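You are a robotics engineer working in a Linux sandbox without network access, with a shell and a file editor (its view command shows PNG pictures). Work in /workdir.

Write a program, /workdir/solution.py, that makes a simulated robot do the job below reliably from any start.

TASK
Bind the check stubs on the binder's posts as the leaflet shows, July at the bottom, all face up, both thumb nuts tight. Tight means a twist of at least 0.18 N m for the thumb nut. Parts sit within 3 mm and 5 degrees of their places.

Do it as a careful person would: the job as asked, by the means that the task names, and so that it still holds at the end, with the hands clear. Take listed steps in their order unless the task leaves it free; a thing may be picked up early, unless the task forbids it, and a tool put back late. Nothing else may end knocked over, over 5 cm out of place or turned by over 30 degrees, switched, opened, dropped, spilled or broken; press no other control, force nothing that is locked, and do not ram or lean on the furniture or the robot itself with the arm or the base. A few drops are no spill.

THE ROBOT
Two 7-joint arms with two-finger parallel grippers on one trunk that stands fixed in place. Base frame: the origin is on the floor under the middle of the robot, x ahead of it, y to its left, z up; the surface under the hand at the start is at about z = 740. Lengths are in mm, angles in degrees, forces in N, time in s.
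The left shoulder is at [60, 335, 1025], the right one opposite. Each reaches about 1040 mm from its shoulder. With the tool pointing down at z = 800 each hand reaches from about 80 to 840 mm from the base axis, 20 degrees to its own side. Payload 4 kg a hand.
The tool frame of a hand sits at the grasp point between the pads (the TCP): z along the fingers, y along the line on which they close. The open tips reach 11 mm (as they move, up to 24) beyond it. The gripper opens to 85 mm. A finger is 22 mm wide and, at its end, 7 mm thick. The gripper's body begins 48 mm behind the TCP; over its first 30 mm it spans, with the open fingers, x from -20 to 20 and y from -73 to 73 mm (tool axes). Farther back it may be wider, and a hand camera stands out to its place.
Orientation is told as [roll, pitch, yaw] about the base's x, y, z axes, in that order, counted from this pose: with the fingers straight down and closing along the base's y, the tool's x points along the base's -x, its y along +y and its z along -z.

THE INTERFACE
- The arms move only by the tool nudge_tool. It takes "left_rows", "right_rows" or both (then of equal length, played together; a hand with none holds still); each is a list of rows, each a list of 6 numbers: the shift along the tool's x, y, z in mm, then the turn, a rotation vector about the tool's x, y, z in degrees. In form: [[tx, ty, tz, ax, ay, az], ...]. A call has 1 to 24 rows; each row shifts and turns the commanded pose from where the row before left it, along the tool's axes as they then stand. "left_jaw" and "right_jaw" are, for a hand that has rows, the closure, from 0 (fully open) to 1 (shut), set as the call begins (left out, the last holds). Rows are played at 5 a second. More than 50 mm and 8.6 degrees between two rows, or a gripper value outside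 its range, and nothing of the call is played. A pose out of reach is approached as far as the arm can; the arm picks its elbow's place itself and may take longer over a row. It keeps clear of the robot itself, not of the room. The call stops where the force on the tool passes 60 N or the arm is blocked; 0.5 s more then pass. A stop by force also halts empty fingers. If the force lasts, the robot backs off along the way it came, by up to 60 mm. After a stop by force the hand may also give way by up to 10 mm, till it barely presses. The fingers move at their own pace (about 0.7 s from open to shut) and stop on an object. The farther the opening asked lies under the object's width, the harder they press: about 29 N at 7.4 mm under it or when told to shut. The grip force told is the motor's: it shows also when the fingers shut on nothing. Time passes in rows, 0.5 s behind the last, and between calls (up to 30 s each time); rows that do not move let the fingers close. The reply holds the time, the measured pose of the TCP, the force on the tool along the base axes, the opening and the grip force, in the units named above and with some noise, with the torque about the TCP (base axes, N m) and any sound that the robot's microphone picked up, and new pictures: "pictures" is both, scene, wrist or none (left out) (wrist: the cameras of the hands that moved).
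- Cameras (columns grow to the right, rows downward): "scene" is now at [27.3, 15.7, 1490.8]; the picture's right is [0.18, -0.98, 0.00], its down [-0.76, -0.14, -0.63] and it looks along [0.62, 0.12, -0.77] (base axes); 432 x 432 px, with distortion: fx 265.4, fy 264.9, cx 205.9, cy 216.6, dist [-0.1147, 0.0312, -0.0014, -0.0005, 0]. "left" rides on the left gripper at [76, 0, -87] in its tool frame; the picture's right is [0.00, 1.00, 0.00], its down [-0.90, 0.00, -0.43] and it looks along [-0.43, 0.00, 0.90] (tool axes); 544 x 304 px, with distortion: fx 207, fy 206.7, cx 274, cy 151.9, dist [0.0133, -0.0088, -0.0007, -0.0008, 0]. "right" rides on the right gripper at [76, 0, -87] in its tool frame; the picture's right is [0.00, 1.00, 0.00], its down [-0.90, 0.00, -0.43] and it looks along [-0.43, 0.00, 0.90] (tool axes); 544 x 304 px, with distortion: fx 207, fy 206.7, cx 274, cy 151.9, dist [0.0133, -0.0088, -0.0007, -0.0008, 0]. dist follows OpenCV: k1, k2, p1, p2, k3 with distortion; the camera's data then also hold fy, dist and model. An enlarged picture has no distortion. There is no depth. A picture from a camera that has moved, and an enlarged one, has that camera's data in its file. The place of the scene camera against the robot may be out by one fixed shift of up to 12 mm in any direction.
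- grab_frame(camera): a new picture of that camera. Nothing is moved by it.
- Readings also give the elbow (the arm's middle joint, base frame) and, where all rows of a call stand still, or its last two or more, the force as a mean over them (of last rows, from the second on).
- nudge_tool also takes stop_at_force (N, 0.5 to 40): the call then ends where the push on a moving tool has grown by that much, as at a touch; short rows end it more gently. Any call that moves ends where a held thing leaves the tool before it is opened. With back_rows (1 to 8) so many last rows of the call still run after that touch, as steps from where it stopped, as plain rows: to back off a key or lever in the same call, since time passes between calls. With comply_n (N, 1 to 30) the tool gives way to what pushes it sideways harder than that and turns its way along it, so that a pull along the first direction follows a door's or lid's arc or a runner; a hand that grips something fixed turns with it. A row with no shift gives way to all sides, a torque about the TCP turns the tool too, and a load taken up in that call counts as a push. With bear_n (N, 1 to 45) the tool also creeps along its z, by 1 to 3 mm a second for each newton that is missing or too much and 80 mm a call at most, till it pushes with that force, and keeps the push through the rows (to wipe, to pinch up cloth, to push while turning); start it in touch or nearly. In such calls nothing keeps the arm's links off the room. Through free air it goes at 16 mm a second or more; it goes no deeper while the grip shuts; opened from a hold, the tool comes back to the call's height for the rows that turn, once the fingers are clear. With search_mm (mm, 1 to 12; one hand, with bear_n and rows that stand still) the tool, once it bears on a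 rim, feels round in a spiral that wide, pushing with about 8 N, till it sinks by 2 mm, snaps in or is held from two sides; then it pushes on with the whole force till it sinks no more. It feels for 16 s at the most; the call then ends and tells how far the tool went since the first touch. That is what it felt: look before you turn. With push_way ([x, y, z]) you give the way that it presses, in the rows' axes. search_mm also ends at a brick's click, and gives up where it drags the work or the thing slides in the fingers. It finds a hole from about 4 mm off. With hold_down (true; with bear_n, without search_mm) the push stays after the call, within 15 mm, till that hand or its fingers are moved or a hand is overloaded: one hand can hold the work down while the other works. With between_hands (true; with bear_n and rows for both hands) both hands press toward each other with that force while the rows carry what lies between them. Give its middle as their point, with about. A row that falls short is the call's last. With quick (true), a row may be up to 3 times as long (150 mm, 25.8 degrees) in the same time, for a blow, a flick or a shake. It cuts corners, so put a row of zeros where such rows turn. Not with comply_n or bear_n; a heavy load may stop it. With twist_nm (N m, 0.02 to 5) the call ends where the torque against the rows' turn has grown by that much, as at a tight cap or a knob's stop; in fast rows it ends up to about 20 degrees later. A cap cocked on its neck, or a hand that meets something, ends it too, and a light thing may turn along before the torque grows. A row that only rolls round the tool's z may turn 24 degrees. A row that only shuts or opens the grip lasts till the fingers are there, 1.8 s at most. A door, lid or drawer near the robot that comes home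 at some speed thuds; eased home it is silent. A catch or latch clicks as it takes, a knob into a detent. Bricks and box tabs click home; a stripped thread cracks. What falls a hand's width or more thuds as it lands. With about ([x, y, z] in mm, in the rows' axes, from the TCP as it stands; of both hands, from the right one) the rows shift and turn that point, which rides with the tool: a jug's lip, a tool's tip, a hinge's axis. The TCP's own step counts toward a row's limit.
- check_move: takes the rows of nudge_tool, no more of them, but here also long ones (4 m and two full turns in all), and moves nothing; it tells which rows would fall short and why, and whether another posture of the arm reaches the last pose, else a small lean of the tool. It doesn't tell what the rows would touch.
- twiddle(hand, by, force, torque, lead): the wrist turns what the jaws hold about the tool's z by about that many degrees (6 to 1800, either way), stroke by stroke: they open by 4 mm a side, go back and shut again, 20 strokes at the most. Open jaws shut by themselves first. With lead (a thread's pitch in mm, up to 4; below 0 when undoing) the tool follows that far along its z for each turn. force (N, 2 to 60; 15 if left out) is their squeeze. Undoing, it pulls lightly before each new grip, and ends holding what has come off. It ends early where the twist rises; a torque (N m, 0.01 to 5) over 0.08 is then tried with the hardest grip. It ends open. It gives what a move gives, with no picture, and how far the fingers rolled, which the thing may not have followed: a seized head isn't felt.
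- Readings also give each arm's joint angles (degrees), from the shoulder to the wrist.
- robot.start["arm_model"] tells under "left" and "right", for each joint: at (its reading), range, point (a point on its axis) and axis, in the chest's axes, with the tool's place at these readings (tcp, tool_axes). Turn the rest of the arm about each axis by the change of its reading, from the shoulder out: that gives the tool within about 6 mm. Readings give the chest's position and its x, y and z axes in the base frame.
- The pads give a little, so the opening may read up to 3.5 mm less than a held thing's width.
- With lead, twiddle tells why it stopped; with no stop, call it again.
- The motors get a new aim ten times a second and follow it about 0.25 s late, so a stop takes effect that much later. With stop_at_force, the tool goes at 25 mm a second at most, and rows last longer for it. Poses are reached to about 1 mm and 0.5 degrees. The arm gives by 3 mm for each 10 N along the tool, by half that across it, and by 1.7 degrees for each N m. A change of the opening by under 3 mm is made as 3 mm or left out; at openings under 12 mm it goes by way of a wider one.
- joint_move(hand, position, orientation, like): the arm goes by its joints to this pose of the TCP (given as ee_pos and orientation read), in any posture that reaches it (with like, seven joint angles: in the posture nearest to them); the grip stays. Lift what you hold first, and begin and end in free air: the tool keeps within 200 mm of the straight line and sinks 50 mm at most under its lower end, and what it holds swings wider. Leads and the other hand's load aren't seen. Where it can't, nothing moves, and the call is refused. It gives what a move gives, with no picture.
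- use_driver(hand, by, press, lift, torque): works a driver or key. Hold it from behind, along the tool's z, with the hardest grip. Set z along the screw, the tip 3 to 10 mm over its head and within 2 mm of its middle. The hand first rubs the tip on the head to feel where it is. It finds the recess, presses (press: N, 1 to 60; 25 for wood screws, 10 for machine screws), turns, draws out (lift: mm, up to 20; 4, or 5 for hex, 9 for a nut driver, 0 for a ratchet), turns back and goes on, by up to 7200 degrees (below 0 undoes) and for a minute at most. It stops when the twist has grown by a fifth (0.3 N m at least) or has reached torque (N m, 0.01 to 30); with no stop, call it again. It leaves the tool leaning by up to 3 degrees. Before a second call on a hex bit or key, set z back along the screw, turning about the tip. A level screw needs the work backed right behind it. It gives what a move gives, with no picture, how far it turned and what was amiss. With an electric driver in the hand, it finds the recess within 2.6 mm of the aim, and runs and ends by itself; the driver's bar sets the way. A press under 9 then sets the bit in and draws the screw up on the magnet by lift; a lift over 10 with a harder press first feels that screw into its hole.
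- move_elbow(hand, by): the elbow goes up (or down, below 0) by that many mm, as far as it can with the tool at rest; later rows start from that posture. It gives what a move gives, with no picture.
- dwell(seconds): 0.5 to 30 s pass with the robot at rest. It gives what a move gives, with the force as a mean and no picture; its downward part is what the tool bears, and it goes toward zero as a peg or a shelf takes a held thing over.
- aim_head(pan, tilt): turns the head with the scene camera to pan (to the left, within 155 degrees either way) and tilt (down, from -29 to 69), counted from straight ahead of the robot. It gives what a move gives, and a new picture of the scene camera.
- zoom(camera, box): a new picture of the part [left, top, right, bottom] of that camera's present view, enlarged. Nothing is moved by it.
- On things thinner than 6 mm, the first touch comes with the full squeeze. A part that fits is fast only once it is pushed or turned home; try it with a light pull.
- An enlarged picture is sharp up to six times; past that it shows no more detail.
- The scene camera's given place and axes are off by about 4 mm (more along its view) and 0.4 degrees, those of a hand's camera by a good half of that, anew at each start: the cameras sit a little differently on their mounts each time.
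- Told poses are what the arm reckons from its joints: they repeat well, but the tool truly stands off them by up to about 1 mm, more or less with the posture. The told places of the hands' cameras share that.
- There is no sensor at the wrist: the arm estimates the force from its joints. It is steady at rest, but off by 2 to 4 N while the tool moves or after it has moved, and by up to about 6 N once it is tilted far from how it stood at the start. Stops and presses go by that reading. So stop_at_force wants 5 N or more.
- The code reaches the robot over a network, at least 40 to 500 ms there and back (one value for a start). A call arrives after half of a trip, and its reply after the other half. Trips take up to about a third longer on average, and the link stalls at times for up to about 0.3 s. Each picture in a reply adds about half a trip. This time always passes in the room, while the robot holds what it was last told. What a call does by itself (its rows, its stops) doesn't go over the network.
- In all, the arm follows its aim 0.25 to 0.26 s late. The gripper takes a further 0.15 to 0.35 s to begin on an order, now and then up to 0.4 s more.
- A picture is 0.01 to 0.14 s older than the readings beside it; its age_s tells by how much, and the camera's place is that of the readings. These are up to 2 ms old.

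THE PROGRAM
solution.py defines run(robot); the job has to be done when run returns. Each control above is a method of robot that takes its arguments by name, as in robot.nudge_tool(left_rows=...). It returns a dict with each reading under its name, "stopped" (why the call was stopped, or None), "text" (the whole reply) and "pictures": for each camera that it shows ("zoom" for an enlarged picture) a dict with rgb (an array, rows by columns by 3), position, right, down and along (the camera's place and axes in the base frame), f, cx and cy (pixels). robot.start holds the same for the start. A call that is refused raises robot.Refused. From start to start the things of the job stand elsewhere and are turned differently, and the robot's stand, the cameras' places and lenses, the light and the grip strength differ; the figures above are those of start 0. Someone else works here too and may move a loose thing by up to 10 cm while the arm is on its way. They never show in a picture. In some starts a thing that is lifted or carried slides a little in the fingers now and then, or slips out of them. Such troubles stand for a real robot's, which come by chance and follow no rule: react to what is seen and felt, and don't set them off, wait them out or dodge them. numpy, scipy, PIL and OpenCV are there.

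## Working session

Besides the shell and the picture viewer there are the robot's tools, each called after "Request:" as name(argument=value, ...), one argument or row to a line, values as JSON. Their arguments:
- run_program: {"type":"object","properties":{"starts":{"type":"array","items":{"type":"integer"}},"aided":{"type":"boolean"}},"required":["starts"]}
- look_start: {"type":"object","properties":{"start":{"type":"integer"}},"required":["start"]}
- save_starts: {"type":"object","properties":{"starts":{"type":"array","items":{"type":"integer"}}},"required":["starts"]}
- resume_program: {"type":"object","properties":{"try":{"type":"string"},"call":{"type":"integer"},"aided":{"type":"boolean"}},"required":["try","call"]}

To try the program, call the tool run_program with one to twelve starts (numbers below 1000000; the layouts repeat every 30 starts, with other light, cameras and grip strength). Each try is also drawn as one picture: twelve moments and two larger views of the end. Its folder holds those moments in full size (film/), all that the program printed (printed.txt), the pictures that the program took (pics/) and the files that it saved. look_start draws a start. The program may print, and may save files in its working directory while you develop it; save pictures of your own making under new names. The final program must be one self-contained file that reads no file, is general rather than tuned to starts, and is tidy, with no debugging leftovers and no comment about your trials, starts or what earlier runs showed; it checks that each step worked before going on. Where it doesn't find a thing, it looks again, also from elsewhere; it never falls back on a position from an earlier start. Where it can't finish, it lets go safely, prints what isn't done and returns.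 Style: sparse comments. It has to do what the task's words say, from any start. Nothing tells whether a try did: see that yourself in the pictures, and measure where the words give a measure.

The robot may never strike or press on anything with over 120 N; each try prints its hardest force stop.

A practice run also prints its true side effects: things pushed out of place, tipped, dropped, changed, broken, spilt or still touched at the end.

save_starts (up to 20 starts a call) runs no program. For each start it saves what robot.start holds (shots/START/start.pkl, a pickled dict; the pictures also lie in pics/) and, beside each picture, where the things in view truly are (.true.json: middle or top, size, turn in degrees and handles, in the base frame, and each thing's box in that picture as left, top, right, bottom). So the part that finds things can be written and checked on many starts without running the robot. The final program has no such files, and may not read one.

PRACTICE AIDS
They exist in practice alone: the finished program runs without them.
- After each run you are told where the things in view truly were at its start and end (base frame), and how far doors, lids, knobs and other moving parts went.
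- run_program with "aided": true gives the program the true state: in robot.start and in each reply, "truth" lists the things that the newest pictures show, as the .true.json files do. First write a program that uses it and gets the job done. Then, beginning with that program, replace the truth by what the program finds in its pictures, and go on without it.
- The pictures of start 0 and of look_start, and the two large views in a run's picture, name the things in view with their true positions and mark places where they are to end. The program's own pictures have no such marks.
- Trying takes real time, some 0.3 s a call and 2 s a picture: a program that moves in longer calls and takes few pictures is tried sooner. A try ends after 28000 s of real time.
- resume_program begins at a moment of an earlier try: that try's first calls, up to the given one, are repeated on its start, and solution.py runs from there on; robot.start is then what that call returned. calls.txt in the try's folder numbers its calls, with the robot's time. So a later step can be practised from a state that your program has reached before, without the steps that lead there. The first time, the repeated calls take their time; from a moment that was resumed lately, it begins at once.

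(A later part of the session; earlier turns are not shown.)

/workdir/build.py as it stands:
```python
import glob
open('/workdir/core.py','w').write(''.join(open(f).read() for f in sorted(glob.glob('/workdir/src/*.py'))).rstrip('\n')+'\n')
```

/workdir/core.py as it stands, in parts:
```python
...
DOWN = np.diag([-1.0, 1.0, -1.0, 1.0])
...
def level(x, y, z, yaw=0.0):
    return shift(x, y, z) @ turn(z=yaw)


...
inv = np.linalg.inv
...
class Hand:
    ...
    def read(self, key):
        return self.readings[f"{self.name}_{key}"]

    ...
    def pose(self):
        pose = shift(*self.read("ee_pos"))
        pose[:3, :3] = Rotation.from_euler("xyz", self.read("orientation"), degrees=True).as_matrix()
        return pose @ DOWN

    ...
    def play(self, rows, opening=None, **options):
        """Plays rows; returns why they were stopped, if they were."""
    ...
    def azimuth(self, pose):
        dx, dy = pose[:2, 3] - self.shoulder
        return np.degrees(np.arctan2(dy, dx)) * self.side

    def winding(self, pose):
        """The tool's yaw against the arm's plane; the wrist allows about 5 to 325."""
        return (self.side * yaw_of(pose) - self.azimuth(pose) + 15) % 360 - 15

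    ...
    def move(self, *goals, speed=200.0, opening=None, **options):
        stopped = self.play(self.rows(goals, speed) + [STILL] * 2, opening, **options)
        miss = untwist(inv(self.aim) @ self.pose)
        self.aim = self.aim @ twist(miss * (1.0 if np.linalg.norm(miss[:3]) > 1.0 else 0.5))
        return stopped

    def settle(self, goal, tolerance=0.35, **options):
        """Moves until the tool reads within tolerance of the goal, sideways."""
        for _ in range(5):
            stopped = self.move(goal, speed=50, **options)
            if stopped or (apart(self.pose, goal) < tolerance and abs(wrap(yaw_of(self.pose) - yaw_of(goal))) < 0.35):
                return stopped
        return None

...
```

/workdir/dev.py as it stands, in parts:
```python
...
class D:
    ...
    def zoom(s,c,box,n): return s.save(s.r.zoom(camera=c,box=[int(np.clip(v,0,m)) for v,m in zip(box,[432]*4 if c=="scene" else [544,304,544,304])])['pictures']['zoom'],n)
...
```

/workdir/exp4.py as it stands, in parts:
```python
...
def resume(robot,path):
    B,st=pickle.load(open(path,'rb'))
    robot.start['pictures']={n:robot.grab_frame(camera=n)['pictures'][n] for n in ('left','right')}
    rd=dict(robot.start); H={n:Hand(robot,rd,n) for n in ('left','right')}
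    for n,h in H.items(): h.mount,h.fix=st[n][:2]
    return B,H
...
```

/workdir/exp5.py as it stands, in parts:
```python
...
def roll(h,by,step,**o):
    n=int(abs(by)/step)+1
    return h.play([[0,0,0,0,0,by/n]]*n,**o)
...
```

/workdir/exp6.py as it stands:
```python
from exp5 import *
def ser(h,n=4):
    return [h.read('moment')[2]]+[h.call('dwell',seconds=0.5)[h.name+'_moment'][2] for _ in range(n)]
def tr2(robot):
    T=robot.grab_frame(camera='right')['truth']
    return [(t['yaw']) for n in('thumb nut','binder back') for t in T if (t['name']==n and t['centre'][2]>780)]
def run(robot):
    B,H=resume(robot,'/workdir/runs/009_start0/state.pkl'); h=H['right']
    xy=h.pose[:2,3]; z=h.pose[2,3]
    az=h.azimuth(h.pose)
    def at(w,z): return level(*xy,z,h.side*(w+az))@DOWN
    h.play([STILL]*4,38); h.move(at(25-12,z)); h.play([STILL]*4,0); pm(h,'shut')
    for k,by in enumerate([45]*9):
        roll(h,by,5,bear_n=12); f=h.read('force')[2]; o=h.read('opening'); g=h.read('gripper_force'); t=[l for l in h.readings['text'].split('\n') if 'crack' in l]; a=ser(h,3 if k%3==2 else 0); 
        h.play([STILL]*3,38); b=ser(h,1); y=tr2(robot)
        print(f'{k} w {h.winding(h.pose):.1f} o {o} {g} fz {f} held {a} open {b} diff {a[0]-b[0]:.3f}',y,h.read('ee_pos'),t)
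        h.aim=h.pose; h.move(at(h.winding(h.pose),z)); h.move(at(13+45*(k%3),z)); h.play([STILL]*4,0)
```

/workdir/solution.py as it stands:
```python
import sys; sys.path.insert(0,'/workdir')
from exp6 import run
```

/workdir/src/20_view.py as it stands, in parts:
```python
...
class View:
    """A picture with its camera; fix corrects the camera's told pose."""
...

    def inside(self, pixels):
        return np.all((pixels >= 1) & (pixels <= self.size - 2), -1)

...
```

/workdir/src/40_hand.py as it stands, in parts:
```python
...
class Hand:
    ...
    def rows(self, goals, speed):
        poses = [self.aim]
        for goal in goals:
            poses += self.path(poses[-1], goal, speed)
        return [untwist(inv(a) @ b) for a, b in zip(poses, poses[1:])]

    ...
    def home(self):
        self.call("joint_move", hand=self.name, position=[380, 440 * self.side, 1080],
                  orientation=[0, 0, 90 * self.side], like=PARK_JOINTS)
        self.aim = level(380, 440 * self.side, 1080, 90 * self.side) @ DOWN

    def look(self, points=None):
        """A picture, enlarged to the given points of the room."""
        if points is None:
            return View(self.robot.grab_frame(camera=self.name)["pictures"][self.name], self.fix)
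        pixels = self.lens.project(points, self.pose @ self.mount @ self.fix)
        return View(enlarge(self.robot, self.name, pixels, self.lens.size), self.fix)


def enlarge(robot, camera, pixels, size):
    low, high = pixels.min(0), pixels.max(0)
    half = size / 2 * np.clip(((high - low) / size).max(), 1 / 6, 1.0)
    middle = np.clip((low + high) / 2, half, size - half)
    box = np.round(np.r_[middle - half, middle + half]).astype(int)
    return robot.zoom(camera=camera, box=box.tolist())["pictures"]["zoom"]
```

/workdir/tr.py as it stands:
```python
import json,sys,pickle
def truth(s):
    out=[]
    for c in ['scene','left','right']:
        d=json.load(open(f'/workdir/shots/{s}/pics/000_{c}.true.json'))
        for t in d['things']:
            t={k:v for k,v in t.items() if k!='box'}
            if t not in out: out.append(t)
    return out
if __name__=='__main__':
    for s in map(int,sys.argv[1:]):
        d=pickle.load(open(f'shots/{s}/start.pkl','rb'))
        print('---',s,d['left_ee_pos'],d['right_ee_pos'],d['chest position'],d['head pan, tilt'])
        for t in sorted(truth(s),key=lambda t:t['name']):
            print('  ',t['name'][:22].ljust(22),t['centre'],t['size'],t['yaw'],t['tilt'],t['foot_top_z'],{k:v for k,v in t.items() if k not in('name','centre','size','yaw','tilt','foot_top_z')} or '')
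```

Request:
resume_program(
  try="015_start0",
  call=297,
  aided=true,
)

```text
start 0: the program ran to its end; ended at 694 s after 77 calls; force stops 0; side effects: stub nut is still touched; picture: runs/018_start0/film.png
truly, at the start (base frame, mm): binder back middle [516.0, 87.0, 790.0], turned -113.0 degrees; july stub bundle middle [473.0, -256.0, 757.0], turned -84.0 degrees; august stub bundle middle [368.0, 445.0, 757.0], turned -91.0 degrees; september stub bundle middle [371.0, -108.0, 757.0], turned -88.0 degrees; third quarter divider middle [457.0, 283.0, 753.0], turned -88.0 degrees; october stub bundle middle [460.0, 443.0, 757.0], turned -90.0 degrees; november stub bundle middle [381.0, -262.0, 757.0], turned -87.0 degrees; december stub bundle middle [365.0, 291.0, 757.0], turned -94.0 degrees; fourth quarter divider middle [464.0, -108.0, 753.0], turned -84.0 degrees; binder cover middle [552.0, 441.0, 754.0], turned -91.0 degrees; post washer middle [555.0, 354.0, 747.0], turned 99.0 degrees; post washer middle [591.0, 381.0, 747.0], turned -2.0 degrees; thumb nut middle [556.0, -117.0, 751.0], turned 94.0 degrees; thumb nut middle [559.0, -239.0, 751.0], turned -163.0 degrees; right stub tray middle [468.0, -182.0, 746.0], turned -86.0 degrees; left stub tray middle [458.0, 363.0, 746.0], turned -91.0 degrees
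truly, at the end (base frame, mm): binder back middle [515.0, 89.0, 790.0], turned -116.0 degrees; july stub bundle middle [516.0, 89.0, 753.0], turned -116.0 degrees; august stub bundle middle [515.0, 90.0, 764.0], turned -116.0 degrees; september stub bundle middle [515.0, 90.0, 775.0], turned -116.0 degrees; third quarter divider middle [513.0, 84.0, 782.0], turned -116.0 degrees; october stub bundle middle [515.0, 89.0, 788.0], turned -116.0 degrees; november stub bundle middle [516.0, 89.0, 799.0], turned -116.0 degrees; december stub bundle middle [515.0, 89.0, 810.0], turned -115.0 degrees; fourth quarter divider middle [513.0, 84.0, 816.0], turned -115.0 degrees; binder cover middle [515.0, 89.0, 819.0], turned -115.0 degrees; post washer middle [547.0, 119.0, 824.0], turned -128.0 degrees; post washer middle [592.0, 380.0, 747.0], turned -7.0 degrees; thumb nut middle [547.0, 118.0, 834.0], turned -178.0 degrees; thumb nut middle [559.0, -239.0, 751.0], turned -163.0 degrees; binder leaflet middle [771.0, 78.0, 873.0], turned -85.0 degrees; left stub tray middle [458.0, 363.0, 746.0], turned -91.0 degrees
t=578.5 shut: [545.9, 116.9, 856.0] w 13.1 F [0.9, -1.0, 0.4] Mz 0.14 o 24.2 29.1  
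0 w 57.8 o 24.2 28.0 fz 11.9 held [0.16] open [0.03, 0.02] diff 0.130 [-81.0, -115.0] [545.7, 118.7, 855.9] []
1 w 57.7 o 24.6 28.6 fz 11.3 held [0.15] open [0.0, 0.01] diff 0.150 [-126.0, -115.0] [546.4, 118.7, 856.5] []
2 w 102.4 o 24.6 28.6 fz 10.0 held [0.19, 0.14, 0.11, 0.1] open [0.0, -0.01] diff 0.190 [-170.0, -116.0] [547.2, 119.4, 855.8] []
3 w 148.4 o 25.0 28.5 fz 9.5 held [-0.09] open [-0.02, -0.02] diff -0.070 [-178.0, -116.0] [548.4, 118.4, 850.2] []
4 w 58.2 o 25.0 29.0 fz 9.5 held [-0.04] open [0.0, 0.0] diff -0.040 [-178.0, -116.0] [547.3, 117.1, 848.3] []
5 w 103.1 o 25.0 28.4 fz 8.1 held [0.0, 0.01, 0.01, 0.01] open [0.06, 0.06] diff -0.060 [-178.0, -116.0] [547.2, 118.3, 849.5] []
6 w 148.0 o 25.0 28.9 fz 9.5 held [0.07] open [0.11, 0.11] diff -0.040 [-178.0, -116.0] [548.0, 118.8, 849.4] []
7 w 58.1 o 25.0 28.2 fz 9.1 held [-0.13] open [-0.05, -0.06] diff -0.080 [-178.0, -116.0] [546.8, 117.3, 849.9] []
8 w 102.8 o 25.0 29.0 fz 9.9 held [0.08, 0.08, 0.08, 0.07] open [0.13, 0.12] diff -0.050 [-178.0, -116.0] [547.3, 118.0, 849.4] []
```

```bash
cd /workdir && tail -3 runs/018_start0/calls.txt; cat > exp7.py <<'EOF'
from exp6 import *
def run(robot):
    B,H=resume(robot,'/workdir/runs/009_start0/state.pkl'); h=H['right']
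    xy=np.array([545.9,117.0]); z=856
    az=h.azimuth(h.pose)
    def at(w,z): return level(*xy,z,h.side*(w+az))@DOWN
    for bear,by in [(12,3),(12,5),(12,8),(12,12),(12,16),(7,5),(7,8),(7,12),(16,5),(16,8),(0,3),(0,5),(0,8)]:
        h.play([STILL]*3,38); h.aim=h.pose; h.move(at(111-2,z)); h.play([STILL]*4,0); o0=h.read('opening'); m0=h.read('moment')[2]
        if bear: h.play([STILL]*4,bear_n=bear)
        roll(h,by,by/2.01,**({'bear_n':bear} if bear else {})); f=h.read('force')[2]; o=h.read('opening'); g=h.read('gripper_force'); a=ser(h,0); 
        h.play([STILL]*3,38); b=ser(h,0); y=tr2(robot)
        print(f'{bear} {by} w {h.winding(h.pose):.1f} o {o0} {o} {g} fz {f} m0 {m0} held {a} open {b} diff {a[0]-b[0]:.3f}',y,h.read('ee_pos'))
EOF
echo "import sys; sys.path.insert(0,'/workdir')
from exp7 import run" > solution.py
```

```text
372 691.0 s nudge_tool
373 692.3 s nudge_tool
374 694.3 s nudge_tool
```

Request:
resume_program(
  try="018_start0",
  call=374,
  aided=true,
)

```text
start 0: the program ran to its end; ended at 818 s after 90 calls; force stops 0; side effects: none; picture: runs/019_start0/film.png
truly, at the start (base frame, mm): binder back middle [516.0, 87.0, 790.0], turned -113.0 degrees; july stub bundle middle [473.0, -256.0, 757.0], turned -84.0 degrees; august stub bundle middle [368.0, 445.0, 757.0], turned -91.0 degrees; september stub bundle middle [371.0, -108.0, 757.0], turned -88.0 degrees; third quarter divider middle [457.0, 283.0, 753.0], turned -88.0 degrees; october stub bundle middle [460.0, 443.0, 757.0], turned -90.0 degrees; november stub bundle middle [381.0, -262.0, 757.0], turned -87.0 degrees; december stub bundle middle [365.0, 291.0, 757.0], turned -94.0 degrees; fourth quarter divider middle [464.0, -108.0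, 753.0], turned -84.0 degrees; binder cover middle [552.0, 441.0, 754.0], turned -91.0 degrees; post washer middle [555.0, 354.0, 747.0], turned 99.0 degrees; post washer middle [591.0, 381.0, 747.0], turned -2.0 degrees; thumb nut middle [556.0, -117.0, 751.0], turned 94.0 degrees; thumb nut middle [559.0, -239.0, 751.0], turned -163.0 degrees; right stub tray middle [468.0, -182.0, 746.0], turned -86.0 degrees; left stub tray middle [458.0, 363.0, 746.0], turned -91.0 degrees
truly, at the end (base frame, mm): binder back middle [507.0, 100.0, 790.0], turned -127.0 degrees; july stub bundle middle [508.0, 100.0, 753.0], turned -127.0 degrees; august stub bundle middle [507.0, 101.0, 764.0], turned -127.0 degrees; september stub bundle middle [507.0, 101.0, 775.0], turned -127.0 degrees; third quarter divider middle [504.0, 95.0, 782.0], turned -127.0 degrees; october stub bundle middle [507.0, 100.0, 788.0], turned -127.0 degrees; november stub bundle middle [508.0, 101.0, 799.0], turned -127.0 degrees; december stub bundle middle [507.0, 100.0, 810.0], turned -127.0 degrees; binder cover middle [507.0, 100.0, 819.0], turned -127.0 degrees; post washer middle [544.0, 123.0, 824.0], turned -139.0 degrees; post washer middle [592.0, 380.0, 747.0], turned -7.0 degrees; thumb nut middle [544.0, 123.0, 834.0], turned 172.0 degrees; thumb nut middle [559.0, -239.0, 751.0], turned -163.0 degrees; binder leaflet middle [771.0, 78.0, 873.0], turned -85.0 degrees; left stub tray middle [458.0, 363.0, 746.0], turned -91.0 degrees; right stub tray middle [468.0, -182.0, 746.0], turned -86.0 degrees
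12 3 w 110.8 o 24.2 24.6 29.0 fz 11.7 m0 0.05 held [0.34] open [0.01] diff 0.330 [-178.0, -116.0] [546.7, 117.4, 855.6]
12 5 w 114.0 o 24.2 24.6 28.6 fz 12.7 m0 0.03 held [0.34] open [-0.01] diff 0.350 [-179.0, -116.0] [546.6, 117.2, 845.9]
12 8 w 117.2 o 24.2 25.0 28.9 fz 10.3 m0 -0.03 held [0.42] open [0.07] diff 0.350 [-179.0, -116.0] [546.0, 117.4, 845.5]
12 12 w 120.8 o 24.2 25.4 28.8 fz 9.7 m0 0.0 held [0.29] open [0.02] diff 0.270 [-179.0, -116.0] [545.6, 116.6, 845.7]
12 16 w 125.4 o 24.2 25.7 29.0 fz 8.9 m0 -0.07 held [0.19] open [-0.07] diff 0.260 [-179.0, -116.0] [545.2, 117.2, 845.6]
7 5 w 113.2 o 24.2 24.6 28.6 fz 6.8 m0 -0.08 held [0.38] open [-0.04] diff 0.420 [-180.0, -117.0] [545.2, 116.9, 848.5]
7 8 w 117.6 o 24.2 24.2 28.7 fz 7.9 m0 -0.15 held [0.13] open [-0.09] diff 0.220 [175.0, -123.0] [544.9, 118.3, 850.4]
7 12 w 120.9 o 25.0 24.2 28.9 fz 5.6 m0 -0.04 held [0.33] open [-0.01] diff 0.340 [170.0, -127.0] [545.4, 116.8, 849.6]
16 5 w 114.3 o 25.4 24.6 28.9 fz 14.1 m0 0.0 held [-0.02] open [-0.05] diff 0.030 [172.0, -127.0] [547.2, 114.3, 847.5]
16 8 w 116.5 o 25.4 24.2 29.0 fz 15.4 m0 0.05 held [0.35] open [0.11] diff 0.240 [172.0, -127.0] [546.5, 117.1, 843.6]
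0 3 w 112.3 o 25.0 25.0 29.2 fz -0.2 m0 -0.03 held [0.03] open [0.05] diff -0.020 [172.0, -127.0] [546.4, 117.6, 844.2]
0 5 w 113.8 o 25.4 24.6 29.4 fz -0.8 m0 -0.06 held [-0.04] open [0.02] diff -0.060 [173.0, -127.0] [545.7, 117.0, 855.9]
0 8 w 116.9 o 25.4 24.2 28.5 fz 0.5 m0 0.06 held [0.14] open [0.04] diff 0.100 [172.0, -127.0] [545.7, 117.0, 856.1]
```

```bash
cd /workdir
cat > exp7.py <<'EOF'
from exp6 import *
def run(robot):
    B,H=resume(robot,'/workdir/runs/009_start0/state.pkl'); h=H['right']
    xy=np.array([545.9,117.0]); z=856
    az=h.azimuth(h.pose)
    def at(w,z): return level(*xy,z,h.side*(w+az))@DOWN
    def st(): return f"z {h.read('ee_pos')[2]} fz {h.read('force')[2]} M {h.read('moment')[2]} o {h.read('opening')}"
    for press,by,step,tw in [(3.5,60,5,.25)]*5+[(3.5,40,3,.3),(2.5,40,3,.3),(3.5,-2,1,None),(3.5,-4,2,None),(3.5,-8,2,None),(3.5,-20,4,None)]:
        h.play([STILL]*3,38); h.move(at(100+(0 if by>0 else 0),z)); h.play([STILL]*4,0); a=st()
        h.play([[0,0,press/2,0,0,0]]*2); b=st()
        s=roll(h,by,step,**({'twist_nm':tw} if tw else {})); c=st(); m=h.read('moment')[2]
        h.play([STILL]*3,38); d=st(); y=tr2(robot)
        print(f'{press} {by} w {h.winding(h.pose):.1f} | {a} | {b} | {c} | {d} | diff {m-h.read("moment")[2]:.2f}',y,bool(s))
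        h.aim=h.pose
EOF
```

```text
(no output)
```

Request:
resume_program(
  try="015_start0",
  call=297,
  aided=true,
)

```text
start 0: the program ran to its end; ended at 698 s after 79 calls; force stops 0; side effects: none; picture: runs/020_start0/film.png
truly, at the start (base frame, mm): binder back middle [516.0, 87.0, 790.0], turned -113.0 degrees; july stub bundle middle [473.0, -256.0, 757.0], turned -84.0 degrees; august stub bundle middle [368.0, 445.0, 757.0], turned -91.0 degrees; september stub bundle middle [371.0, -108.0, 757.0], turned -88.0 degrees; third quarter divider middle [457.0, 283.0, 753.0], turned -88.0 degrees; october stub bundle middle [460.0, 443.0, 757.0], turned -90.0 degrees; november stub bundle middle [381.0, -262.0, 757.0], turned -87.0 degrees; december stub bundle middle [365.0, 291.0, 757.0], turned -94.0 degrees; fourth quarter divider middle [464.0, -108.0, 753.0], turned -84.0 degrees; binder cover middle [552.0, 441.0, 754.0], turned -91.0 degrees; post washer middle [555.0, 354.0, 747.0], turned 99.0 degrees; post washer middle [591.0, 381.0, 747.0], turned -2.0 degrees; thumb nut middle [556.0, -117.0, 751.0], turned 94.0 degrees; thumb nut middle [559.0, -239.0, 751.0], turned -163.0 degrees; right stub tray middle [468.0, -182.0, 746.0], turned -86.0 degrees; left stub tray middle [458.0, 363.0, 746.0], turned -91.0 degrees
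truly, at the end (base frame, mm): binder back middle [514.0, 88.0, 790.0], turned -115.0 degrees; july stub bundle middle [515.0, 88.0, 753.0], turned -115.0 degrees; august stub bundle middle [514.0, 89.0, 764.0], turned -115.0 degrees; september stub bundle middle [514.0, 89.0, 775.0], turned -115.0 degrees; third quarter divider middle [512.0, 83.0, 782.0], turned -115.0 degrees; october stub bundle middle [514.0, 88.0, 788.0], turned -115.0 degrees; november stub bundle middle [515.0, 89.0, 799.0], turned -115.0 degrees; december stub bundle middle [515.0, 88.0, 810.0], turned -115.0 degrees; fourth quarter divider middle [512.0, 83.0, 816.0], turned -115.0 degrees; binder cover middle [514.0, 88.0, 819.0], turned -115.0 degrees; post washer middle [546.0, 118.0, 824.0], turned -127.0 degrees; post washer middle [592.0, 380.0, 747.0], turned -7.0 degrees; thumb nut middle [546.0, 118.0, 834.0], turned -150.0 degrees; thumb nut middle [559.0, -239.0, 751.0], turned -163.0 degrees; binder leaflet middle [771.0, 78.0, 873.0], turned -85.0 degrees; left stub tray middle [458.0, 363.0, 746.0], turned -91.0 degrees
3.5 60 w 118.9 | z 856.6 fz 0.7 M -0.06 o 24.6 | z 856.5 fz 4.5 M -0.06 o 24.6 | z 856.2 fz 0.1 M 0.05 o 24.2 | z 856.2 fz -0.1 M 0.1 o 38.2 | diff -0.05 [-53.0, -115.0] True
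3.5 60 w 159.6 | z 856.6 fz 1.0 M 0.02 o 26.1 | z 856.6 fz 5.9 M 0.06 o 26.1 | z 855.2 fz 3.7 M 0.13 o 24.2 | z 855.2 fz -0.4 M -0.02 o 38.2 | diff 0.15 [-93.0, -115.0] False
3.5 60 w 134.9 | z 853.4 fz 0.1 M -0.04 o 25.7 | z 853.4 fz 5.6 M -0.01 o 25.7 | z 852.8 fz 1.1 M 0.07 o 24.2 | z 852.8 fz 0.8 M 0.09 o 38.2 | diff -0.02 [-114.0, -115.0] True
3.5 60 w 124.1 | z 855.7 fz 0.2 M -0.05 o 25.4 | z 855.7 fz 5.9 M -0.05 o 25.4 | z 855.6 fz -1.5 M 0.01 o 25.4 | z 855.6 fz -1.5 M 0.01 o 37.8 | diff 0.00 [-141.0, -115.0] True
3.5 60 w 123.8 | z 856.0 fz -1.0 M 0.12 o 25.7 | z 855.9 fz 3.3 M 0.08 o 25.7 | z 855.0 fz 1.2 M 0.05 o 24.2 | z 855.0 fz 0.6 M 0.06 o 38.2 | diff -0.01 [-148.0, -115.0] True
3.5 40 w 139.8 | z 855.8 fz -0.2 M 0.05 o 26.1 | z 855.8 fz 4.1 M 0.05 o 26.1 | z 854.5 fz 3.0 M 0.21 o 24.2 | z 851.8 fz -1.7 M -0.03 o 38.2 | diff 0.24 [-163.0, -115.0] False
2.5 40 w 140.2 | z 856.3 fz 0.5 M 0.1 o 25.0 | z 856.3 fz 3.6 M 0.11 o 25.0 | z 855.2 fz 0.6 M 0.17 o 25.7 | z 853.7 fz 0.5 M 0.05 o 38.2 | diff 0.12 [-178.0, -115.0] False
3.5 -2 w 98.3 | z 856.0 fz -0.7 M 0.01 o 25.4 | z 856.0 fz 3.3 M 0.01 o 25.4 | z 856.0 fz 4.2 M -0.16 o 25.4 | z 856.0 fz -0.2 M -0.01 o 37.8 | diff -0.15 [-176.0, -115.0] False
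3.5 -4 w 95.7 | z 853.3 fz -0.1 M 0.01 o 25.0 | z 853.3 fz 6.0 M -0.06 o 25.0 | z 853.3 fz 6.1 M -0.2 o 25.0 | z 853.3 fz 0.7 M 0.0 o 37.8 | diff -0.20 [-172.0, -115.0] False
3.5 -8 w 92.4 | z 852.1 fz -2.3 M -0.01 o 24.6 | z 852.1 fz 2.5 M 0.0 o 24.6 | z 852.1 fz 4.7 M -0.21 o 24.6 | z 852.1 fz -1.0 M -0.05 o 38.2 | diff -0.16 [-165.0, -115.0] False
3.5 -20 w 80.1 | z 852.5 fz -0.8 M -0.01 o 24.6 | z 852.4 fz 4.4 M -0.01 o 24.6 | z 852.2 fz 4.9 M -0.16 o 24.2 | z 852.2 fz -0.5 M 0.01 o 38.2 | diff -0.17 [-150.0, -115.0] False
```

```bash
cd /workdir && cat > exp7.py <<'EOF'
from exp6 import *
def run(robot):
    B,H=resume(robot,'/workdir/runs/009_start0/state.pkl'); h=H['right']
    xy=np.array([545.9,117.0]); z=855
    az=h.azimuth(h.pose)
    def at(w,z): return level(*xy,z,h.side*(w+az))@DOWN
    def st(): return f"z {h.read('ee_pos')[2]} fz {h.read('force')[2]:5.1f} M {h.read('moment')[2]:5.2f} o {h.read('opening')}"
    w=25
    for by,step in [(270,23)]+[(27,7)]*18+[(-3,1.6),(-4,2.1),(-8,4.1)]:
        if w+by>310: w-=270
        h.play([STILL]*3,38); h.move(at(w,z)); h.settle(at(w,z),1.0) if abs(h.pose[2,3]-z)>1 else 0; h.play([STILL]*4,0); a=st()
        s=roll(h,by,step,bear_n=11); c=st(); m=h.read('moment')[2]
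        h.play([STILL]*2,38); d=st(); y=tr2(robot); w+=by
        print(f'{by} w {h.winding(h.pose):.0f} | {a} | {c} | {d} | diff {m-h.read("moment")[2]:.2f}',y,s or '')
        h.aim=level(*xy,h.pose[2,3],h.side*(w+az))@DOWN
EOF
```

```text
(no output)
```

Request:
resume_program(
  try="014_start0",
  call=253,
  aided=true,
)

```text
start 0: the program ran to its end; ended at 731 s after 154 calls; force stops 0; side effects: none; picture: runs/021_start0/film.png
truly, at the start (base frame, mm): binder back middle [516.0, 87.0, 790.0], turned -113.0 degrees; july stub bundle middle [473.0, -256.0, 757.0], turned -84.0 degrees; august stub bundle middle [368.0, 445.0, 757.0], turned -91.0 degrees; september stub bundle middle [371.0, -108.0, 757.0], turned -88.0 degrees; third quarter divider middle [457.0, 283.0, 753.0], turned -88.0 degrees; october stub bundle middle [460.0, 443.0, 757.0], turned -90.0 degrees; november stub bundle middle [381.0, -262.0, 757.0], turned -87.0 degrees; december stub bundle middle [365.0, 291.0, 757.0], turned -94.0 degrees; fourth quarter divider middle [464.0, -108.0, 753.0], turned -84.0 degrees; binder cover middle [552.0, 441.0, 754.0], turned -91.0 degrees; post washer middle [555.0, 354.0, 747.0], turned 99.0 degrees; post washer middle [591.0, 381.0, 747.0], turned -2.0 degrees; thumb nut middle [556.0, -117.0, 751.0], turned 94.0 degrees; thumb nut middle [559.0, -239.0, 751.0], turned -163.0 degrees; right stub tray middle [468.0, -182.0, 746.0], turned -86.0 degrees; left stub tray middle [458.0, 363.0, 746.0], turned -91.0 degrees
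truly, at the end (base frame, mm): binder back middle [509.0, 95.0, 790.0], turned -126.0 degrees; july stub bundle middle [510.0, 95.0, 753.0], turned -126.0 degrees; august stub bundle middle [509.0, 96.0, 764.0], turned -126.0 degrees; september stub bundle middle [509.0, 96.0, 775.0], turned -126.0 degrees; third quarter divider middle [506.0, 91.0, 782.0], turned -126.0 degrees; october stub bundle middle [509.0, 95.0, 788.0], turned -126.0 degrees; november stub bundle middle [510.0, 96.0, 799.0], turned -126.0 degrees; december stub bundle middle [509.0, 95.0, 810.0], turned -126.0 degrees; binder cover middle [509.0, 96.0, 819.0], turned -126.0 degrees; post washer middle [546.0, 119.0, 824.0], turned -138.0 degrees; post washer middle [592.0, 380.0, 747.0], turned -7.0 degrees; thumb nut middle [546.0, 118.0, 834.0], turned -159.0 degrees; thumb nut middle [559.0, -239.0, 751.0], turned -163.0 degrees; binder leaflet middle [771.0, 78.0, 873.0], turned -85.0 degrees; left stub tray middle [458.0, 363.0, 746.0], turned -91.0 degrees; right stub tray middle [468.0, -182.0, 746.0], turned -86.0 degrees
2 o 24.2 | z 855.1 fz  10.0 M  0.08 o 24.2 | z 855.1 fz  -0.9 M -0.02 o 38.2 | diff 0.10 [-22.0, -115.0] 
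27 w 160 | z 855.6 fz  -1.6 M  0.04 o 24.2 | z 855.3 fz  11.0 M  0.10 o 24.2 | z 855.3 fz  -0.5 M -0.02 o 38.2 | diff 0.12 [-48.0, -115.0] 
27 w 187 | z 855.2 fz   0.6 M  0.05 o 24.2 | z 855.0 fz   9.9 M  0.15 o 24.2 | z 855.0 fz  -2.0 M  0.02 o 38.2 | diff 0.13 [-75.0, -115.0] 
27 w 214 | z 855.1 fz  -2.1 M  0.05 o 24.2 | z 855.1 fz  11.5 M  0.02 o 24.6 | z 855.0 fz  -1.0 M -0.11 o 38.2 | diff 0.13 [-102.0, -115.0] 
27 w 241 | z 855.1 fz  -0.8 M -0.09 o 24.6 | z 855.0 fz  11.2 M  0.09 o 24.6 | z 855.0 fz  -0.8 M -0.06 o 38.2 | diff 0.15 [-128.0, -115.0] 
27 w 267 | z 855.1 fz  -0.8 M -0.04 o 24.6 | z 853.7 fz  10.5 M  0.24 o 25.4 | z 853.7 fz  -0.5 M -0.08 o 37.8 | diff 0.32 [-149.0, -116.0] 
27 w 295 | z 855.5 fz  -2.4 M  0.06 o 25.4 | z 852.0 fz   7.9 M  0.16 o 25.4 | z 852.0 fz  -0.4 M  0.14 o 38.2 | diff 0.02 [-149.0, -116.0] 
27 w 52 | z 855.0 fz  -0.4 M  0.04 o 25.4 | z 852.3 fz   7.5 M  0.20 o 25.7 | z 852.3 fz  -2.0 M -0.04 o 37.4 | diff 0.24 [-149.0, -116.0] 
27 w 79 | z 855.7 fz  -0.3 M  0.03 o 25.7 | z 852.5 fz   7.2 M -0.01 o 24.2 | z 852.4 fz  -0.6 M -0.08 o 38.2 | diff 0.07 [-150.0, -116.0] 
27 w 106 | z 855.0 fz  -0.8 M -0.02 o 24.2 | z 852.0 fz   6.3 M  0.17 o 26.1 | z 852.0 fz  -0.6 M  0.01 o 37.8 | diff 0.16 [-150.0, -116.0] 
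27 w 132 | z 855.2 fz   0.7 M  0.07 o 26.1 | z 852.7 fz   7.7 M  0.36 o 25.4 | z 852.8 fz  -1.6 M  0.03 o 37.8 | diff 0.33 [-150.0, -116.0] 
27 w 160 | z 855.6 fz  -0.5 M  0.07 o 25.4 | z 852.5 fz   7.7 M  0.11 o 25.4 | z 852.5 fz  -0.2 M  0.07 o 38.2 | diff 0.04 [-151.0, -117.0] 
27 w 186 | z 855.6 fz   1.2 M -0.07 o 25.7 | z 852.8 fz   9.2 M  0.19 o 25.7 | z 852.7 fz   1.0 M -0.05 o 37.4 | diff 0.24 [-151.0, -117.0] 
27 w 214 | z 855.6 fz   0.4 M -0.02 o 25.7 | z 853.0 fz   7.4 M  0.12 o 24.6 | z 853.0 fz   0.0 M  0.09 o 38.2 | diff 0.03 [-150.0, -117.0] 
27 w 241 | z 855.3 fz  -1.5 M -0.09 o 24.2 | z 852.7 fz   9.1 M  0.28 o 25.7 | z 852.7 fz  -0.7 M  0.04 o 37.4 | diff 0.24 [-159.0, -125.0] 
-3 w 238 | z 855.1 fz  -0.9 M  0.04 o 25.7 | z 854.8 fz  11.5 M  0.02 o 25.7 | z 854.7 fz   0.3 M  0.04 o 37.4 | diff -0.02 [-158.0, -125.0] 
-4 w 234 | z 855.5 fz  -0.7 M -0.09 o 25.7 | z 855.1 fz  10.4 M  0.03 o 25.4 | z 855.2 fz  -0.6 M  0.02 o 38.2 | diff 0.01 [-158.0, -126.0] 
-8 w 226 | z 854.9 fz  -0.5 M  0.07 o 25.4 | z 854.0 fz   9.2 M  0.12 o 24.6 | z 854.0 fz  -1.3 M  0.05 o 38.2 | diff 0.07 [-159.0, -126.0]
```

```bash
cd /workdir && tail -2 runs/021_start0/calls.txt; sed -i 's/    w=25$/    w=226/; s/for by,step in .*/for by,step in [(-5,2.6)]*6+[(5,2.6)]*8:/' exp7.py
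```

```text
406 730.3 s nudge_tool
407 730.5 s grab_frame
```

Request:
resume_program(
  try="021_start0",
  call=406,
  aided=true,
)

```text
start 0: the program ran to its end; ended at 857 s after 99 calls; force stops 0; side effects: none; picture: runs/022_start0/film.png
truly, at the start (base frame, mm): binder back middle [516.0, 87.0, 790.0], turned -113.0 degrees; july stub bundle middle [473.0, -256.0, 757.0], turned -84.0 degrees; august stub bundle middle [368.0, 445.0, 757.0], turned -91.0 degrees; september stub bundle middle [371.0, -108.0, 757.0], turned -88.0 degrees; third quarter divider middle [457.0, 283.0, 753.0], turned -88.0 degrees; october stub bundle middle [460.0, 443.0, 757.0], turned -90.0 degrees; november stub bundle middle [381.0, -262.0, 757.0], turned -87.0 degrees; december stub bundle middle [365.0, 291.0, 757.0], turned -94.0 degrees; fourth quarter divider middle [464.0, -108.0, 753.0], turned -84.0 degrees; binder cover middle [552.0, 441.0, 754.0], turned -91.0 degrees; post washer middle [555.0, 354.0, 747.0], turned 99.0 degrees; post washer middle [591.0, 381.0, 747.0], turned -2.0 degrees; thumb nut middle [556.0, -117.0, 751.0], turned 94.0 degrees; thumb nut middle [559.0, -239.0, 751.0], turned -163.0 degrees; right stub tray middle [468.0, -182.0, 746.0], turned -86.0 degrees; left stub tray middle [458.0, 363.0, 746.0], turned -91.0 degrees
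truly, at the end (base frame, mm): binder back middle [511.0, 95.0, 790.0], turned -126.0 degrees; july stub bundle middle [512.0, 95.0, 753.0], turned -126.0 degrees; august stub bundle middle [511.0, 96.0, 764.0], turned -126.0 degrees; september stub bundle middle [511.0, 96.0, 775.0], turned -126.0 degrees; third quarter divider middle [507.0, 91.0, 782.0], turned -127.0 degrees; october stub bundle middle [510.0, 95.0, 788.0], turned -127.0 degrees; november stub bundle middle [512.0, 96.0, 799.0], turned -126.0 degrees; december stub bundle middle [511.0, 95.0, 810.0], turned -126.0 degrees; fourth quarter divider middle [508.0, 91.0, 816.0], turned -126.0 degrees; binder cover middle [511.0, 96.0, 819.0], turned -126.0 degrees; post washer middle [547.0, 119.0, 824.0], turned -138.0 degrees; post washer middle [592.0, 380.0, 747.0], turned -7.0 degrees; thumb nut middle [548.0, 118.0, 834.0], turned -160.0 degrees; thumb nut middle [559.0, -239.0, 751.0], turned -163.0 degrees; binder leaflet middle [771.0, 78.0, 873.0], turned -85.0 degrees; left stub tray middle [458.0, 363.0, 746.0], turned -91.0 degrees
-5 w 221 | z 854.7 fz  -0.9 M -0.04 o 24.6 | z 854.5 fz  10.5 M -0.16 o 24.2 | z 854.5 fz   0.1 M  0.00 o 38.2 | diff -0.16 [-156.0, -126.0] 
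-5 w 216 | z 855.3 fz  -1.9 M  0.05 o 24.2 | z 855.2 fz  10.2 M -0.19 o 24.2 | z 855.2 fz  -1.7 M -0.05 o 38.2 | diff -0.14 [-152.0, -126.0] 
-5 w 211 | z 854.8 fz  -0.3 M -0.02 o 24.2 | z 854.7 fz  10.1 M -0.20 o 24.2 | z 854.8 fz  -0.6 M -0.04 o 38.2 | diff -0.16 [-147.0, -126.0] 
-5 w 206 | z 855.8 fz  -1.4 M -0.11 o 24.2 | z 855.8 fz  12.2 M -0.26 o 24.2 | z 855.5 fz  -0.5 M -0.12 o 38.2 | diff -0.14 [-142.0, -126.0] 
-5 w 202 | z 854.7 fz  -1.7 M -0.02 o 24.6 | z 854.7 fz  13.0 M -0.11 o 24.6 | z 854.7 fz   0.4 M  0.03 o 38.2 | diff -0.14 [-138.0, -126.0] 
-5 w 196 | z 854.4 fz  -0.3 M -0.16 o 24.6 | z 854.4 fz  12.2 M -0.25 o 24.6 | z 854.4 fz   1.1 M -0.12 o 38.2 | diff -0.13 [-133.0, -126.0] 
5 w 200 | z 855.3 fz  -1.2 M -0.10 o 24.6 | z 855.1 fz   9.3 M  0.24 o 24.2 | z 855.1 fz  -1.1 M  0.11 o 38.2 | diff 0.13 [-135.0, -125.0] 
5 w 205 | z 854.4 fz  -0.3 M  0.00 o 24.2 | z 854.3 fz   9.3 M  0.18 o 24.2 | z 854.3 fz   0.1 M -0.02 o 38.2 | diff 0.20 [-139.0, -126.0] 
5 w 211 | z 855.3 fz  -2.2 M -0.07 o 24.6 | z 855.2 fz  12.6 M  0.15 o 24.6 | z 855.2 fz  -0.7 M -0.05 o 38.2 | diff 0.20 [-143.0, -126.0] 
5 w 215 | z 854.5 fz  -0.2 M  0.08 o 24.6 | z 854.4 fz   9.4 M  0.23 o 24.6 | z 854.4 fz  -1.7 M  0.05 o 38.2 | diff 0.18 [-147.0, -126.0] 
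5 w 220 | z 855.1 fz  -1.0 M  0.03 o 24.6 | z 855.1 fz  11.6 M  0.16 o 24.6 | z 855.0 fz  -1.2 M -0.03 o 38.2 | diff 0.19 [-152.0, -126.0] 
5 w 226 | z 855.1 fz  -1.0 M  0.03 o 24.6 | z 855.1 fz  13.1 M  0.20 o 24.6 | z 855.1 fz   0.9 M -0.01 o 38.2 | diff 0.21 [-157.0, -126.0] 
5 w 230 | z 855.6 fz  -0.6 M  0.08 o 24.6 | z 855.3 fz   9.6 M  0.37 o 25.0 | z 855.3 fz  -1.0 M -0.01 o 37.4 | diff 0.38 [-160.0, -126.0] 
5 w 235 | z 855.4 fz   1.6 M  0.00 o 25.0 | z 855.1 fz   6.1 M  0.31 o 25.4 | z 855.1 fz  -1.7 M -0.03 o 38.2 | diff 0.34 [-160.0, -126.0]
```

```bash
cd /workdir && head -6 runs/021_start0/printed.txt; cat runs/012_start0/printed.txt | tail -3 | cut -c1-400
```

```text
270 w 295 | z 854.7 fz   0.9 M  0.04 o 25.4 | z 852.9 fz   9.2 M  0.07 o 24.2 | z 852.9 fz  -2.3 M  0.01 o 38.2 | diff 0.06 [86.0, -115.0] 
27 w 52 | z 854.6 fz   0.1 M -0.03 o 24.2 | z 854.4 fz  11.4 M  0.08 o 24.2 | z 854.4 fz  -0.8 M  0.03 o 38.2 | diff 0.05 [59.0, -115.0] 
27 w 79 | z 855.1 fz  -1.0 M -0.01 o 24.2 | z 854.8 fz  10.5 M  0.05 o 24.2 | z 854.8 fz  -1.1 M -0.02 o 38.2 | diff 0.07 [32.0, -115.0] 
27 w 106 | z 855.0 fz  -1.9 M  0.02 o 24.2 | z 854.7 fz  11.6 M  0.11 o 24.2 | z 854.6 fz  -2.2 M  0.00 o 38.2 | diff 0.11 [5.0, -115.0] 
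27 w 133 | z 855.3 fz   0.4 M -0.12 o 24.2 | z 855.1 fz  10.0 M  0.08 o 24.2 | z 855.1 fz  -0.9 M -0.02 o 38.2 | diff 0.10 [-22.0, -115.0] 
27 w 160 | z 855.6 fz  -1.6 M  0.04 o 24.2 | z 855.3 fz  11.0 M  0.10 o 24.2 | z 855.3 fz  -0.5 M -0.02 o 38.2 | diff 0.12 [-48.0, -115.0] 
    {('thumb nut', 548.0, 118.0, 834.0, -11.0, 0), ('post washer', 548.0, 118.0, 824.0, -124.0, 0), ('binder back', 517.0, 88.0, 790.0, -114.0, 0)}
t: 623.6 | right_ee_pos: [544.6, 115.6, 853.3] | right_orientation: [-1.2, -0.6, -57.9] | right_force: [0.6, 0.9, -1.9] | right_mean force: [0.9, 0.81, -0.99] | right_moment: [-0.14, 0.11, -0.03] | right_opening: 36.7 | right_gripper_force: 0.2 | fingers rolled: 234.0 | strokes: 7 | stopped: it turns too hard, or the strokes slip, at about 0.38 N m
    {('binder back', 513.0, 146.0, 790.0, 156.0, 0), ('thumb nut', 543.0, 115.0, 834.0, 151.0, 0), ('post washer', 544.0, 115.0, 824.0, 146.0, 0)}
```

```bash
cd /workdir
python3 - <<'EOF'
from tr import truth
import numpy as np, pickle
for s in range(30):
    T=truth(s); d=pickle.load(open(f'shots/{s}/start.pkl','rb'))
    b=[t for t in T if t['name']=='binder back']
    if not b: print(s,'no binder'); continue
    b=b[0]; a=np.radians(b['yaw']); R=np.array([[np.cos(a),-np.sin(a)],[np.sin(a),np.cos(a)]])
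    P=[np.array(b['centre'][:2])+R@[x,16] for x in(-40,40)]
    f=lambda ps,sh:[int(np.linalg.norm(np.array(p[:2])-sh)) for p in ps]
    W=[t['centre'] for t in T if t['name']=='post washer']; N=[t['centre'] for t in T if t['name']=='thumb nut']
    c=[t['centre'] for t in T if t['name']=='binder cover']
    print(s,b['centre'][:2],b['yaw'],'L',f(P,[60,335]),'R',f(P,[60,-335]),'wash',f(W,[60,335]),'nut',f(N,[60,-335]),'cover',f(c,[60,335]),d['chest position'])
d=pickle.load(open('shots/0/start.pkl','rb'))
import json; print(json.dumps(d['arm_model']['right'])); print(d.keys())
EOF
```

```text
0 [516.0, 87.0] -113.0 L [532, 540] R [664, 592] wash [495, 532] nut [541, 508] cover [503] [0.0, 0.1, 1024.9]
1 [428.0, 13.0] 71.0 L [491, 460] R [463, 535] wash [592, 467] nut [573, 416] cover [452] [0.2, 0.1, 1024.9]
2 [518.0, 96.0] -145.0 L [549, 514] R [666, 587] wash [505, 538] nut [558, 503] cover [512] [-0.1, 0.2, 1024.8]
3 [550.0, 42.0] -162.0 L [609, 558] R [651, 575] wash [655, 625] nut [640, 577] cover [612] [0.1, 0.1, 1024.9]
4 [624.0, -3.0] -104.0 L [662, 685] R [694, 639] wash [634, 674] nut [701, 621] cover [602] [0.2, -0.2, 1024.7]
5 [523.0, 31.0] -21.0 L [511, 590] R [585, 624] wash [505, 599] nut [543, 518] cover [502] [-0.0, 0.0, 1024.8]
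6 [445.0, -84.0] 32.0 L [547, 562] R [420, 500] wash [560, 571] nut [536, 414] cover [459] [-0.1, -0.0, 1024.8]
7 [533.0, 62.0] -160.0 L [584, 534] R [650, 574] wash [613, 682] nut [695, 548] cover [542] [0.2, -0.0, 1024.7]
8 [522.0, -64.0] -81.0 L [591, 651] R [565, 537] wash [692, 647] nut [554, 501] cover [544] [0.1, 0.0, 1024.7]
9 [479.0, 57.0] 141.0 L [541, 461] R [564, 553] wash [704, 593] nut [559, 509] cover [497] [0.1, -0.0, 1024.8]
10 [520.0, -6.0] -78.0 L [554, 613] R [596, 565] wash [615, 641] nut [587, 523] cover [545] [0.2, -0.0, 1024.7]
11 [549.0, 59.0] -96.0 L [561, 592] R [667, 612] wash [637, 720] nut [675, 590] cover [596] [-0.1, -0.1, 1024.8]
12 [481.0, 83.0] 173.0 L [533, 461] R [606, 556] wash [502, 536] nut [566, 507] cover [495] [0.0, -0.1, 1024.7]
13 [449.0, -85.0] -78.0 L [547, 615] R [492, 465] wash [560, 611] nut [532, 502] cover [509] [0.0, -0.1, 1024.8]
14 [551.0, 65.0] 5.0 L [518, 585] R [610, 675] wash [674, 600] nut [671, 592] cover [605] [-0.1, 0.1, 1024.9]
15 [447.0, -125.0] -146.0 L [622, 614] R [481, 402] wash [602, 581] nut [510, 524] cover [509] [-0.0, -0.0, 1024.8]
16 [570.0, -114.0] 103.0 L [703, 637] R [534, 548] wash [657, 668] nut [582, 585] cover [558] [0.1, 0.0, 1024.7]
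17 [502.0, 54.0] 46.0 L [501, 517] R [547, 627] wash [584, 634] nut [615, 535] cover [555] [0.0, -0.1, 1024.9]
18 [665.0, -1.0] -74.0 L [676, 731] R [716, 699] wash [772, 680] nut [661, 609] cover [652] [-0.1, -0.1, 1024.6]
19 [417.0, 53.0] 3.0 L [414, 475] R [511, 567] wash [491, 483] nut [505, 461] cover [457] [-0.1, -0.2, 1024.8]
20 [524.0, 24.0] -7.0 L [515, 587] R [570, 626] wash [571, 596] nut [590, 562] cover [571] [-0.1, 0.0, 1024.8]
21 [618.0, 6.0] -92.0 L [644, 681] R [689, 646] wash [627, 609] nut [653, 627] cover [592] [0.0, 0.0, 1024.8]
22 [485.0, -91.0] -86.0 L [583, 642] R [522, 488] wash [609, 639] nut [535, 487] cover [495] [0.0, 0.0, 1024.7]
23 [528.0, -51.0] -3.0 L [565, 630] R [524, 589] wash [685, 614] nut [672, 543] cover [541] [-0.1, -0.2, 1024.8]
24 [420.0, -33.0] -94.0 L [501, 553] R [509, 455] wash [513, 577] nut [540, 437] cover [453] [-0.1, -0.1, 1024.8]
25 [581.0, -27.0] -135.0 L [658, 644] R [647, 571] wash [602, 687] nut [648, 589] cover [603] [-0.1, -0.2, 1024.7]
26 [504.0, 103.0] -63.0 L [479, 542] R [651, 628] wash [666, 685] nut [586, 533] cover [563] [0.1, -0.1, 1025.0]
27 [493.0, 54.0] 147.0 L [556, 476] R [578, 557] wash [540, 560] nut [526, 529] cover [508] [0.0, 0.0, 1024.8]
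28 [487.0, 10.0] 76.0 L [539, 507] R [507, 572] wash [546, 586] nut [519, 476] cover [502] [-0.2, -0.1, 1025.0]
29 [551.0, -110.0] 78.0 L [670, 629] R [503, 552] wash [627, 793] nut [547, 595] cover [560] [-0.1, -0.0, 1024.8]
{"at": [-22.55, 18.48, -61.51, 80.91, 16.14, 90.07, 142.4], "range": [[-175.0, 175.0], [-126.0, 126.0], [-175.0, 175.0], [2.0, 145.0], [-175.0, 175.0], [-117.0, 117.0], [-175.0, 175.0]], "point": [[60.0, -330.0, -128.4], [57.9, -335.0, 0.0], [117.1, -366.4, 199.5], [175.0, -387.2, 400.8], [336.2, -255.0, 402.7], [420.0, -190.1, 402.8], [419.7, -189.9, 235.3]], "axis": [[0.0, 0.0, 1.0], [0.3834, 0.9236, 0.0], [-0.2928, 0.1216, -0.9484], [-0.587, 0.7601, 0.2787], [-0.7916, -0.6111, -0.0005], [-0.6111, 0.7916, 0.0008], [0.001, -0.0002, 1.0]], "slides": [false, false, false, false, false, false, false], "tcp": [419.5, -189.9, 93.3], "tool_axes": [[-1.0, -0.0011, 0.001], [-0.0011, 1.0, 0.0002], [-0.001, 0.0002, -1.0]]}
dict_keys(['stopped', 'text', 't', 'left_ee_pos', 'left_orientation', 'left_force', 'left_moment', 'left_opening', 'left_gripper_force', 'left_joint angles', 'left_elbow', 'right_ee_pos', 'right_orientation', 'right_force', 'right_moment', 'right_opening', 'right_gripper_force', 'right_joint angles', 'right_elbow', 'chest position', 'chest axes', 'head pan, tilt', 'pictures', 'arm_model'])
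```

```bash
cd /workdir
cat >> src/20_view.py <<'EOF'
def enlarge(robot, camera, pixels, size):
    """A picture of a camera, enlarged to the given pixels."""
    low, high = pixels.min(0), pixels.max(0)
    half = size / 2 * np.clip(((high - low) / size).max(), 1 / 6, 1.0)
    middle = np.clip((low + high) / 2, half, size - half)
    box = np.round(np.r_[middle - half, middle + half]).astype(int)
    return robot.zoom(camera=camera, box=box.tolist())["pictures"]["zoom"]


def panorama(robot, camera, whole, power, rows=(0.0, 1.0)):
    """Joins enlarged pictures of a band of a camera's view into one picture."""
    tile = whole.size / power
    low, high = whole.size * [0, rows[0]], whole.size * [1, rows[1]]
    size = ((high - low) * power).astype(int)
    joined = dict(whole.picture, rgb=np.zeros((size[1], size[0], 3), np.uint8), dist=np.zeros(5),
                  f=whole.focal[0] * power, fy=whole.focal[0] * power,
                  cx=whole.centre[0] * power, cy=(whole.centre[1] - low[1]) * power)
    counts = np.ceil((high - low) / (0.93 * tile) - 0.07).astype(int)
    for y in np.linspace(low[1], high[1] - tile[1], counts[1]):
        for x in np.linspace(low[0], high[0] - tile[0], counts[0]):
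            piece = View(enlarge(robot, camera, np.array([[x, y], [x, y] + tile]), whole.size))
            warp = View(joined).matrix() @ inv(piece.matrix())
            cover = cv2.warpPerspective(np.ones(piece.size[::-1], np.float32), warp, size) > 0.999
            joined["rgb"][cover] = cv2.warpPerspective(piece.rgb, warp, size)[cover]
    return joined


EOF
python3 - <<'EOF'
import re
s=open('/workdir/src/20_view.py').read()
s=s.replace('''    def inside(self, pixels):''','''    def matrix(self):
        (fx, fy), (cx, cy) = self.focal, self.centre
        return np.array([[fx, 0, cx], [0, fy, cy], [0, 0, 1]]) @ self.told[:3, :3].T

    def inside(self, pixels):''')
open('/workdir/src/20_view.py','w').write(s)
s=open('/workdir/src/40_hand.py').read()
s=s[:s.index('def enlarge(')]
open('/workdir/src/40_hand.py','w').write(s)
EOF
python3 build.py
cat > exp8.py <<'EOF'
from exp1 import *
import json
def run(robot):
    rd=dict(robot.start); H={n:Hand(robot,rd,n) for n in ('left','right')}
    for h in H.values(): h.home()
    r=robot.aim_head(pan=0,tilt=50); T=list(r.get('truth',[]))
    out={}
    whole=View(r['pictures']['scene'])
    out['whole']=whole.picture
    out['scene']=panorama(robot,'scene',whole,3.6,(0.22,0.75))
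    for n,h in H.items():
        h.move(level(470,200*h.side,1020,90*h.side)@DOWN,speed=240)
        out[n]=panorama(robot,n,h.look(),1.85)
        h.move(level(380,440*h.side,1080,90*h.side)@DOWN,speed=240)
    out['truth']=T
    pickle.dump(out,open('survey.pkl','wb'))
EOF
echo "import sys; sys.path.insert(0,'/workdir')
from exp8 import run" > solution.py
```

```text
(no output)
```

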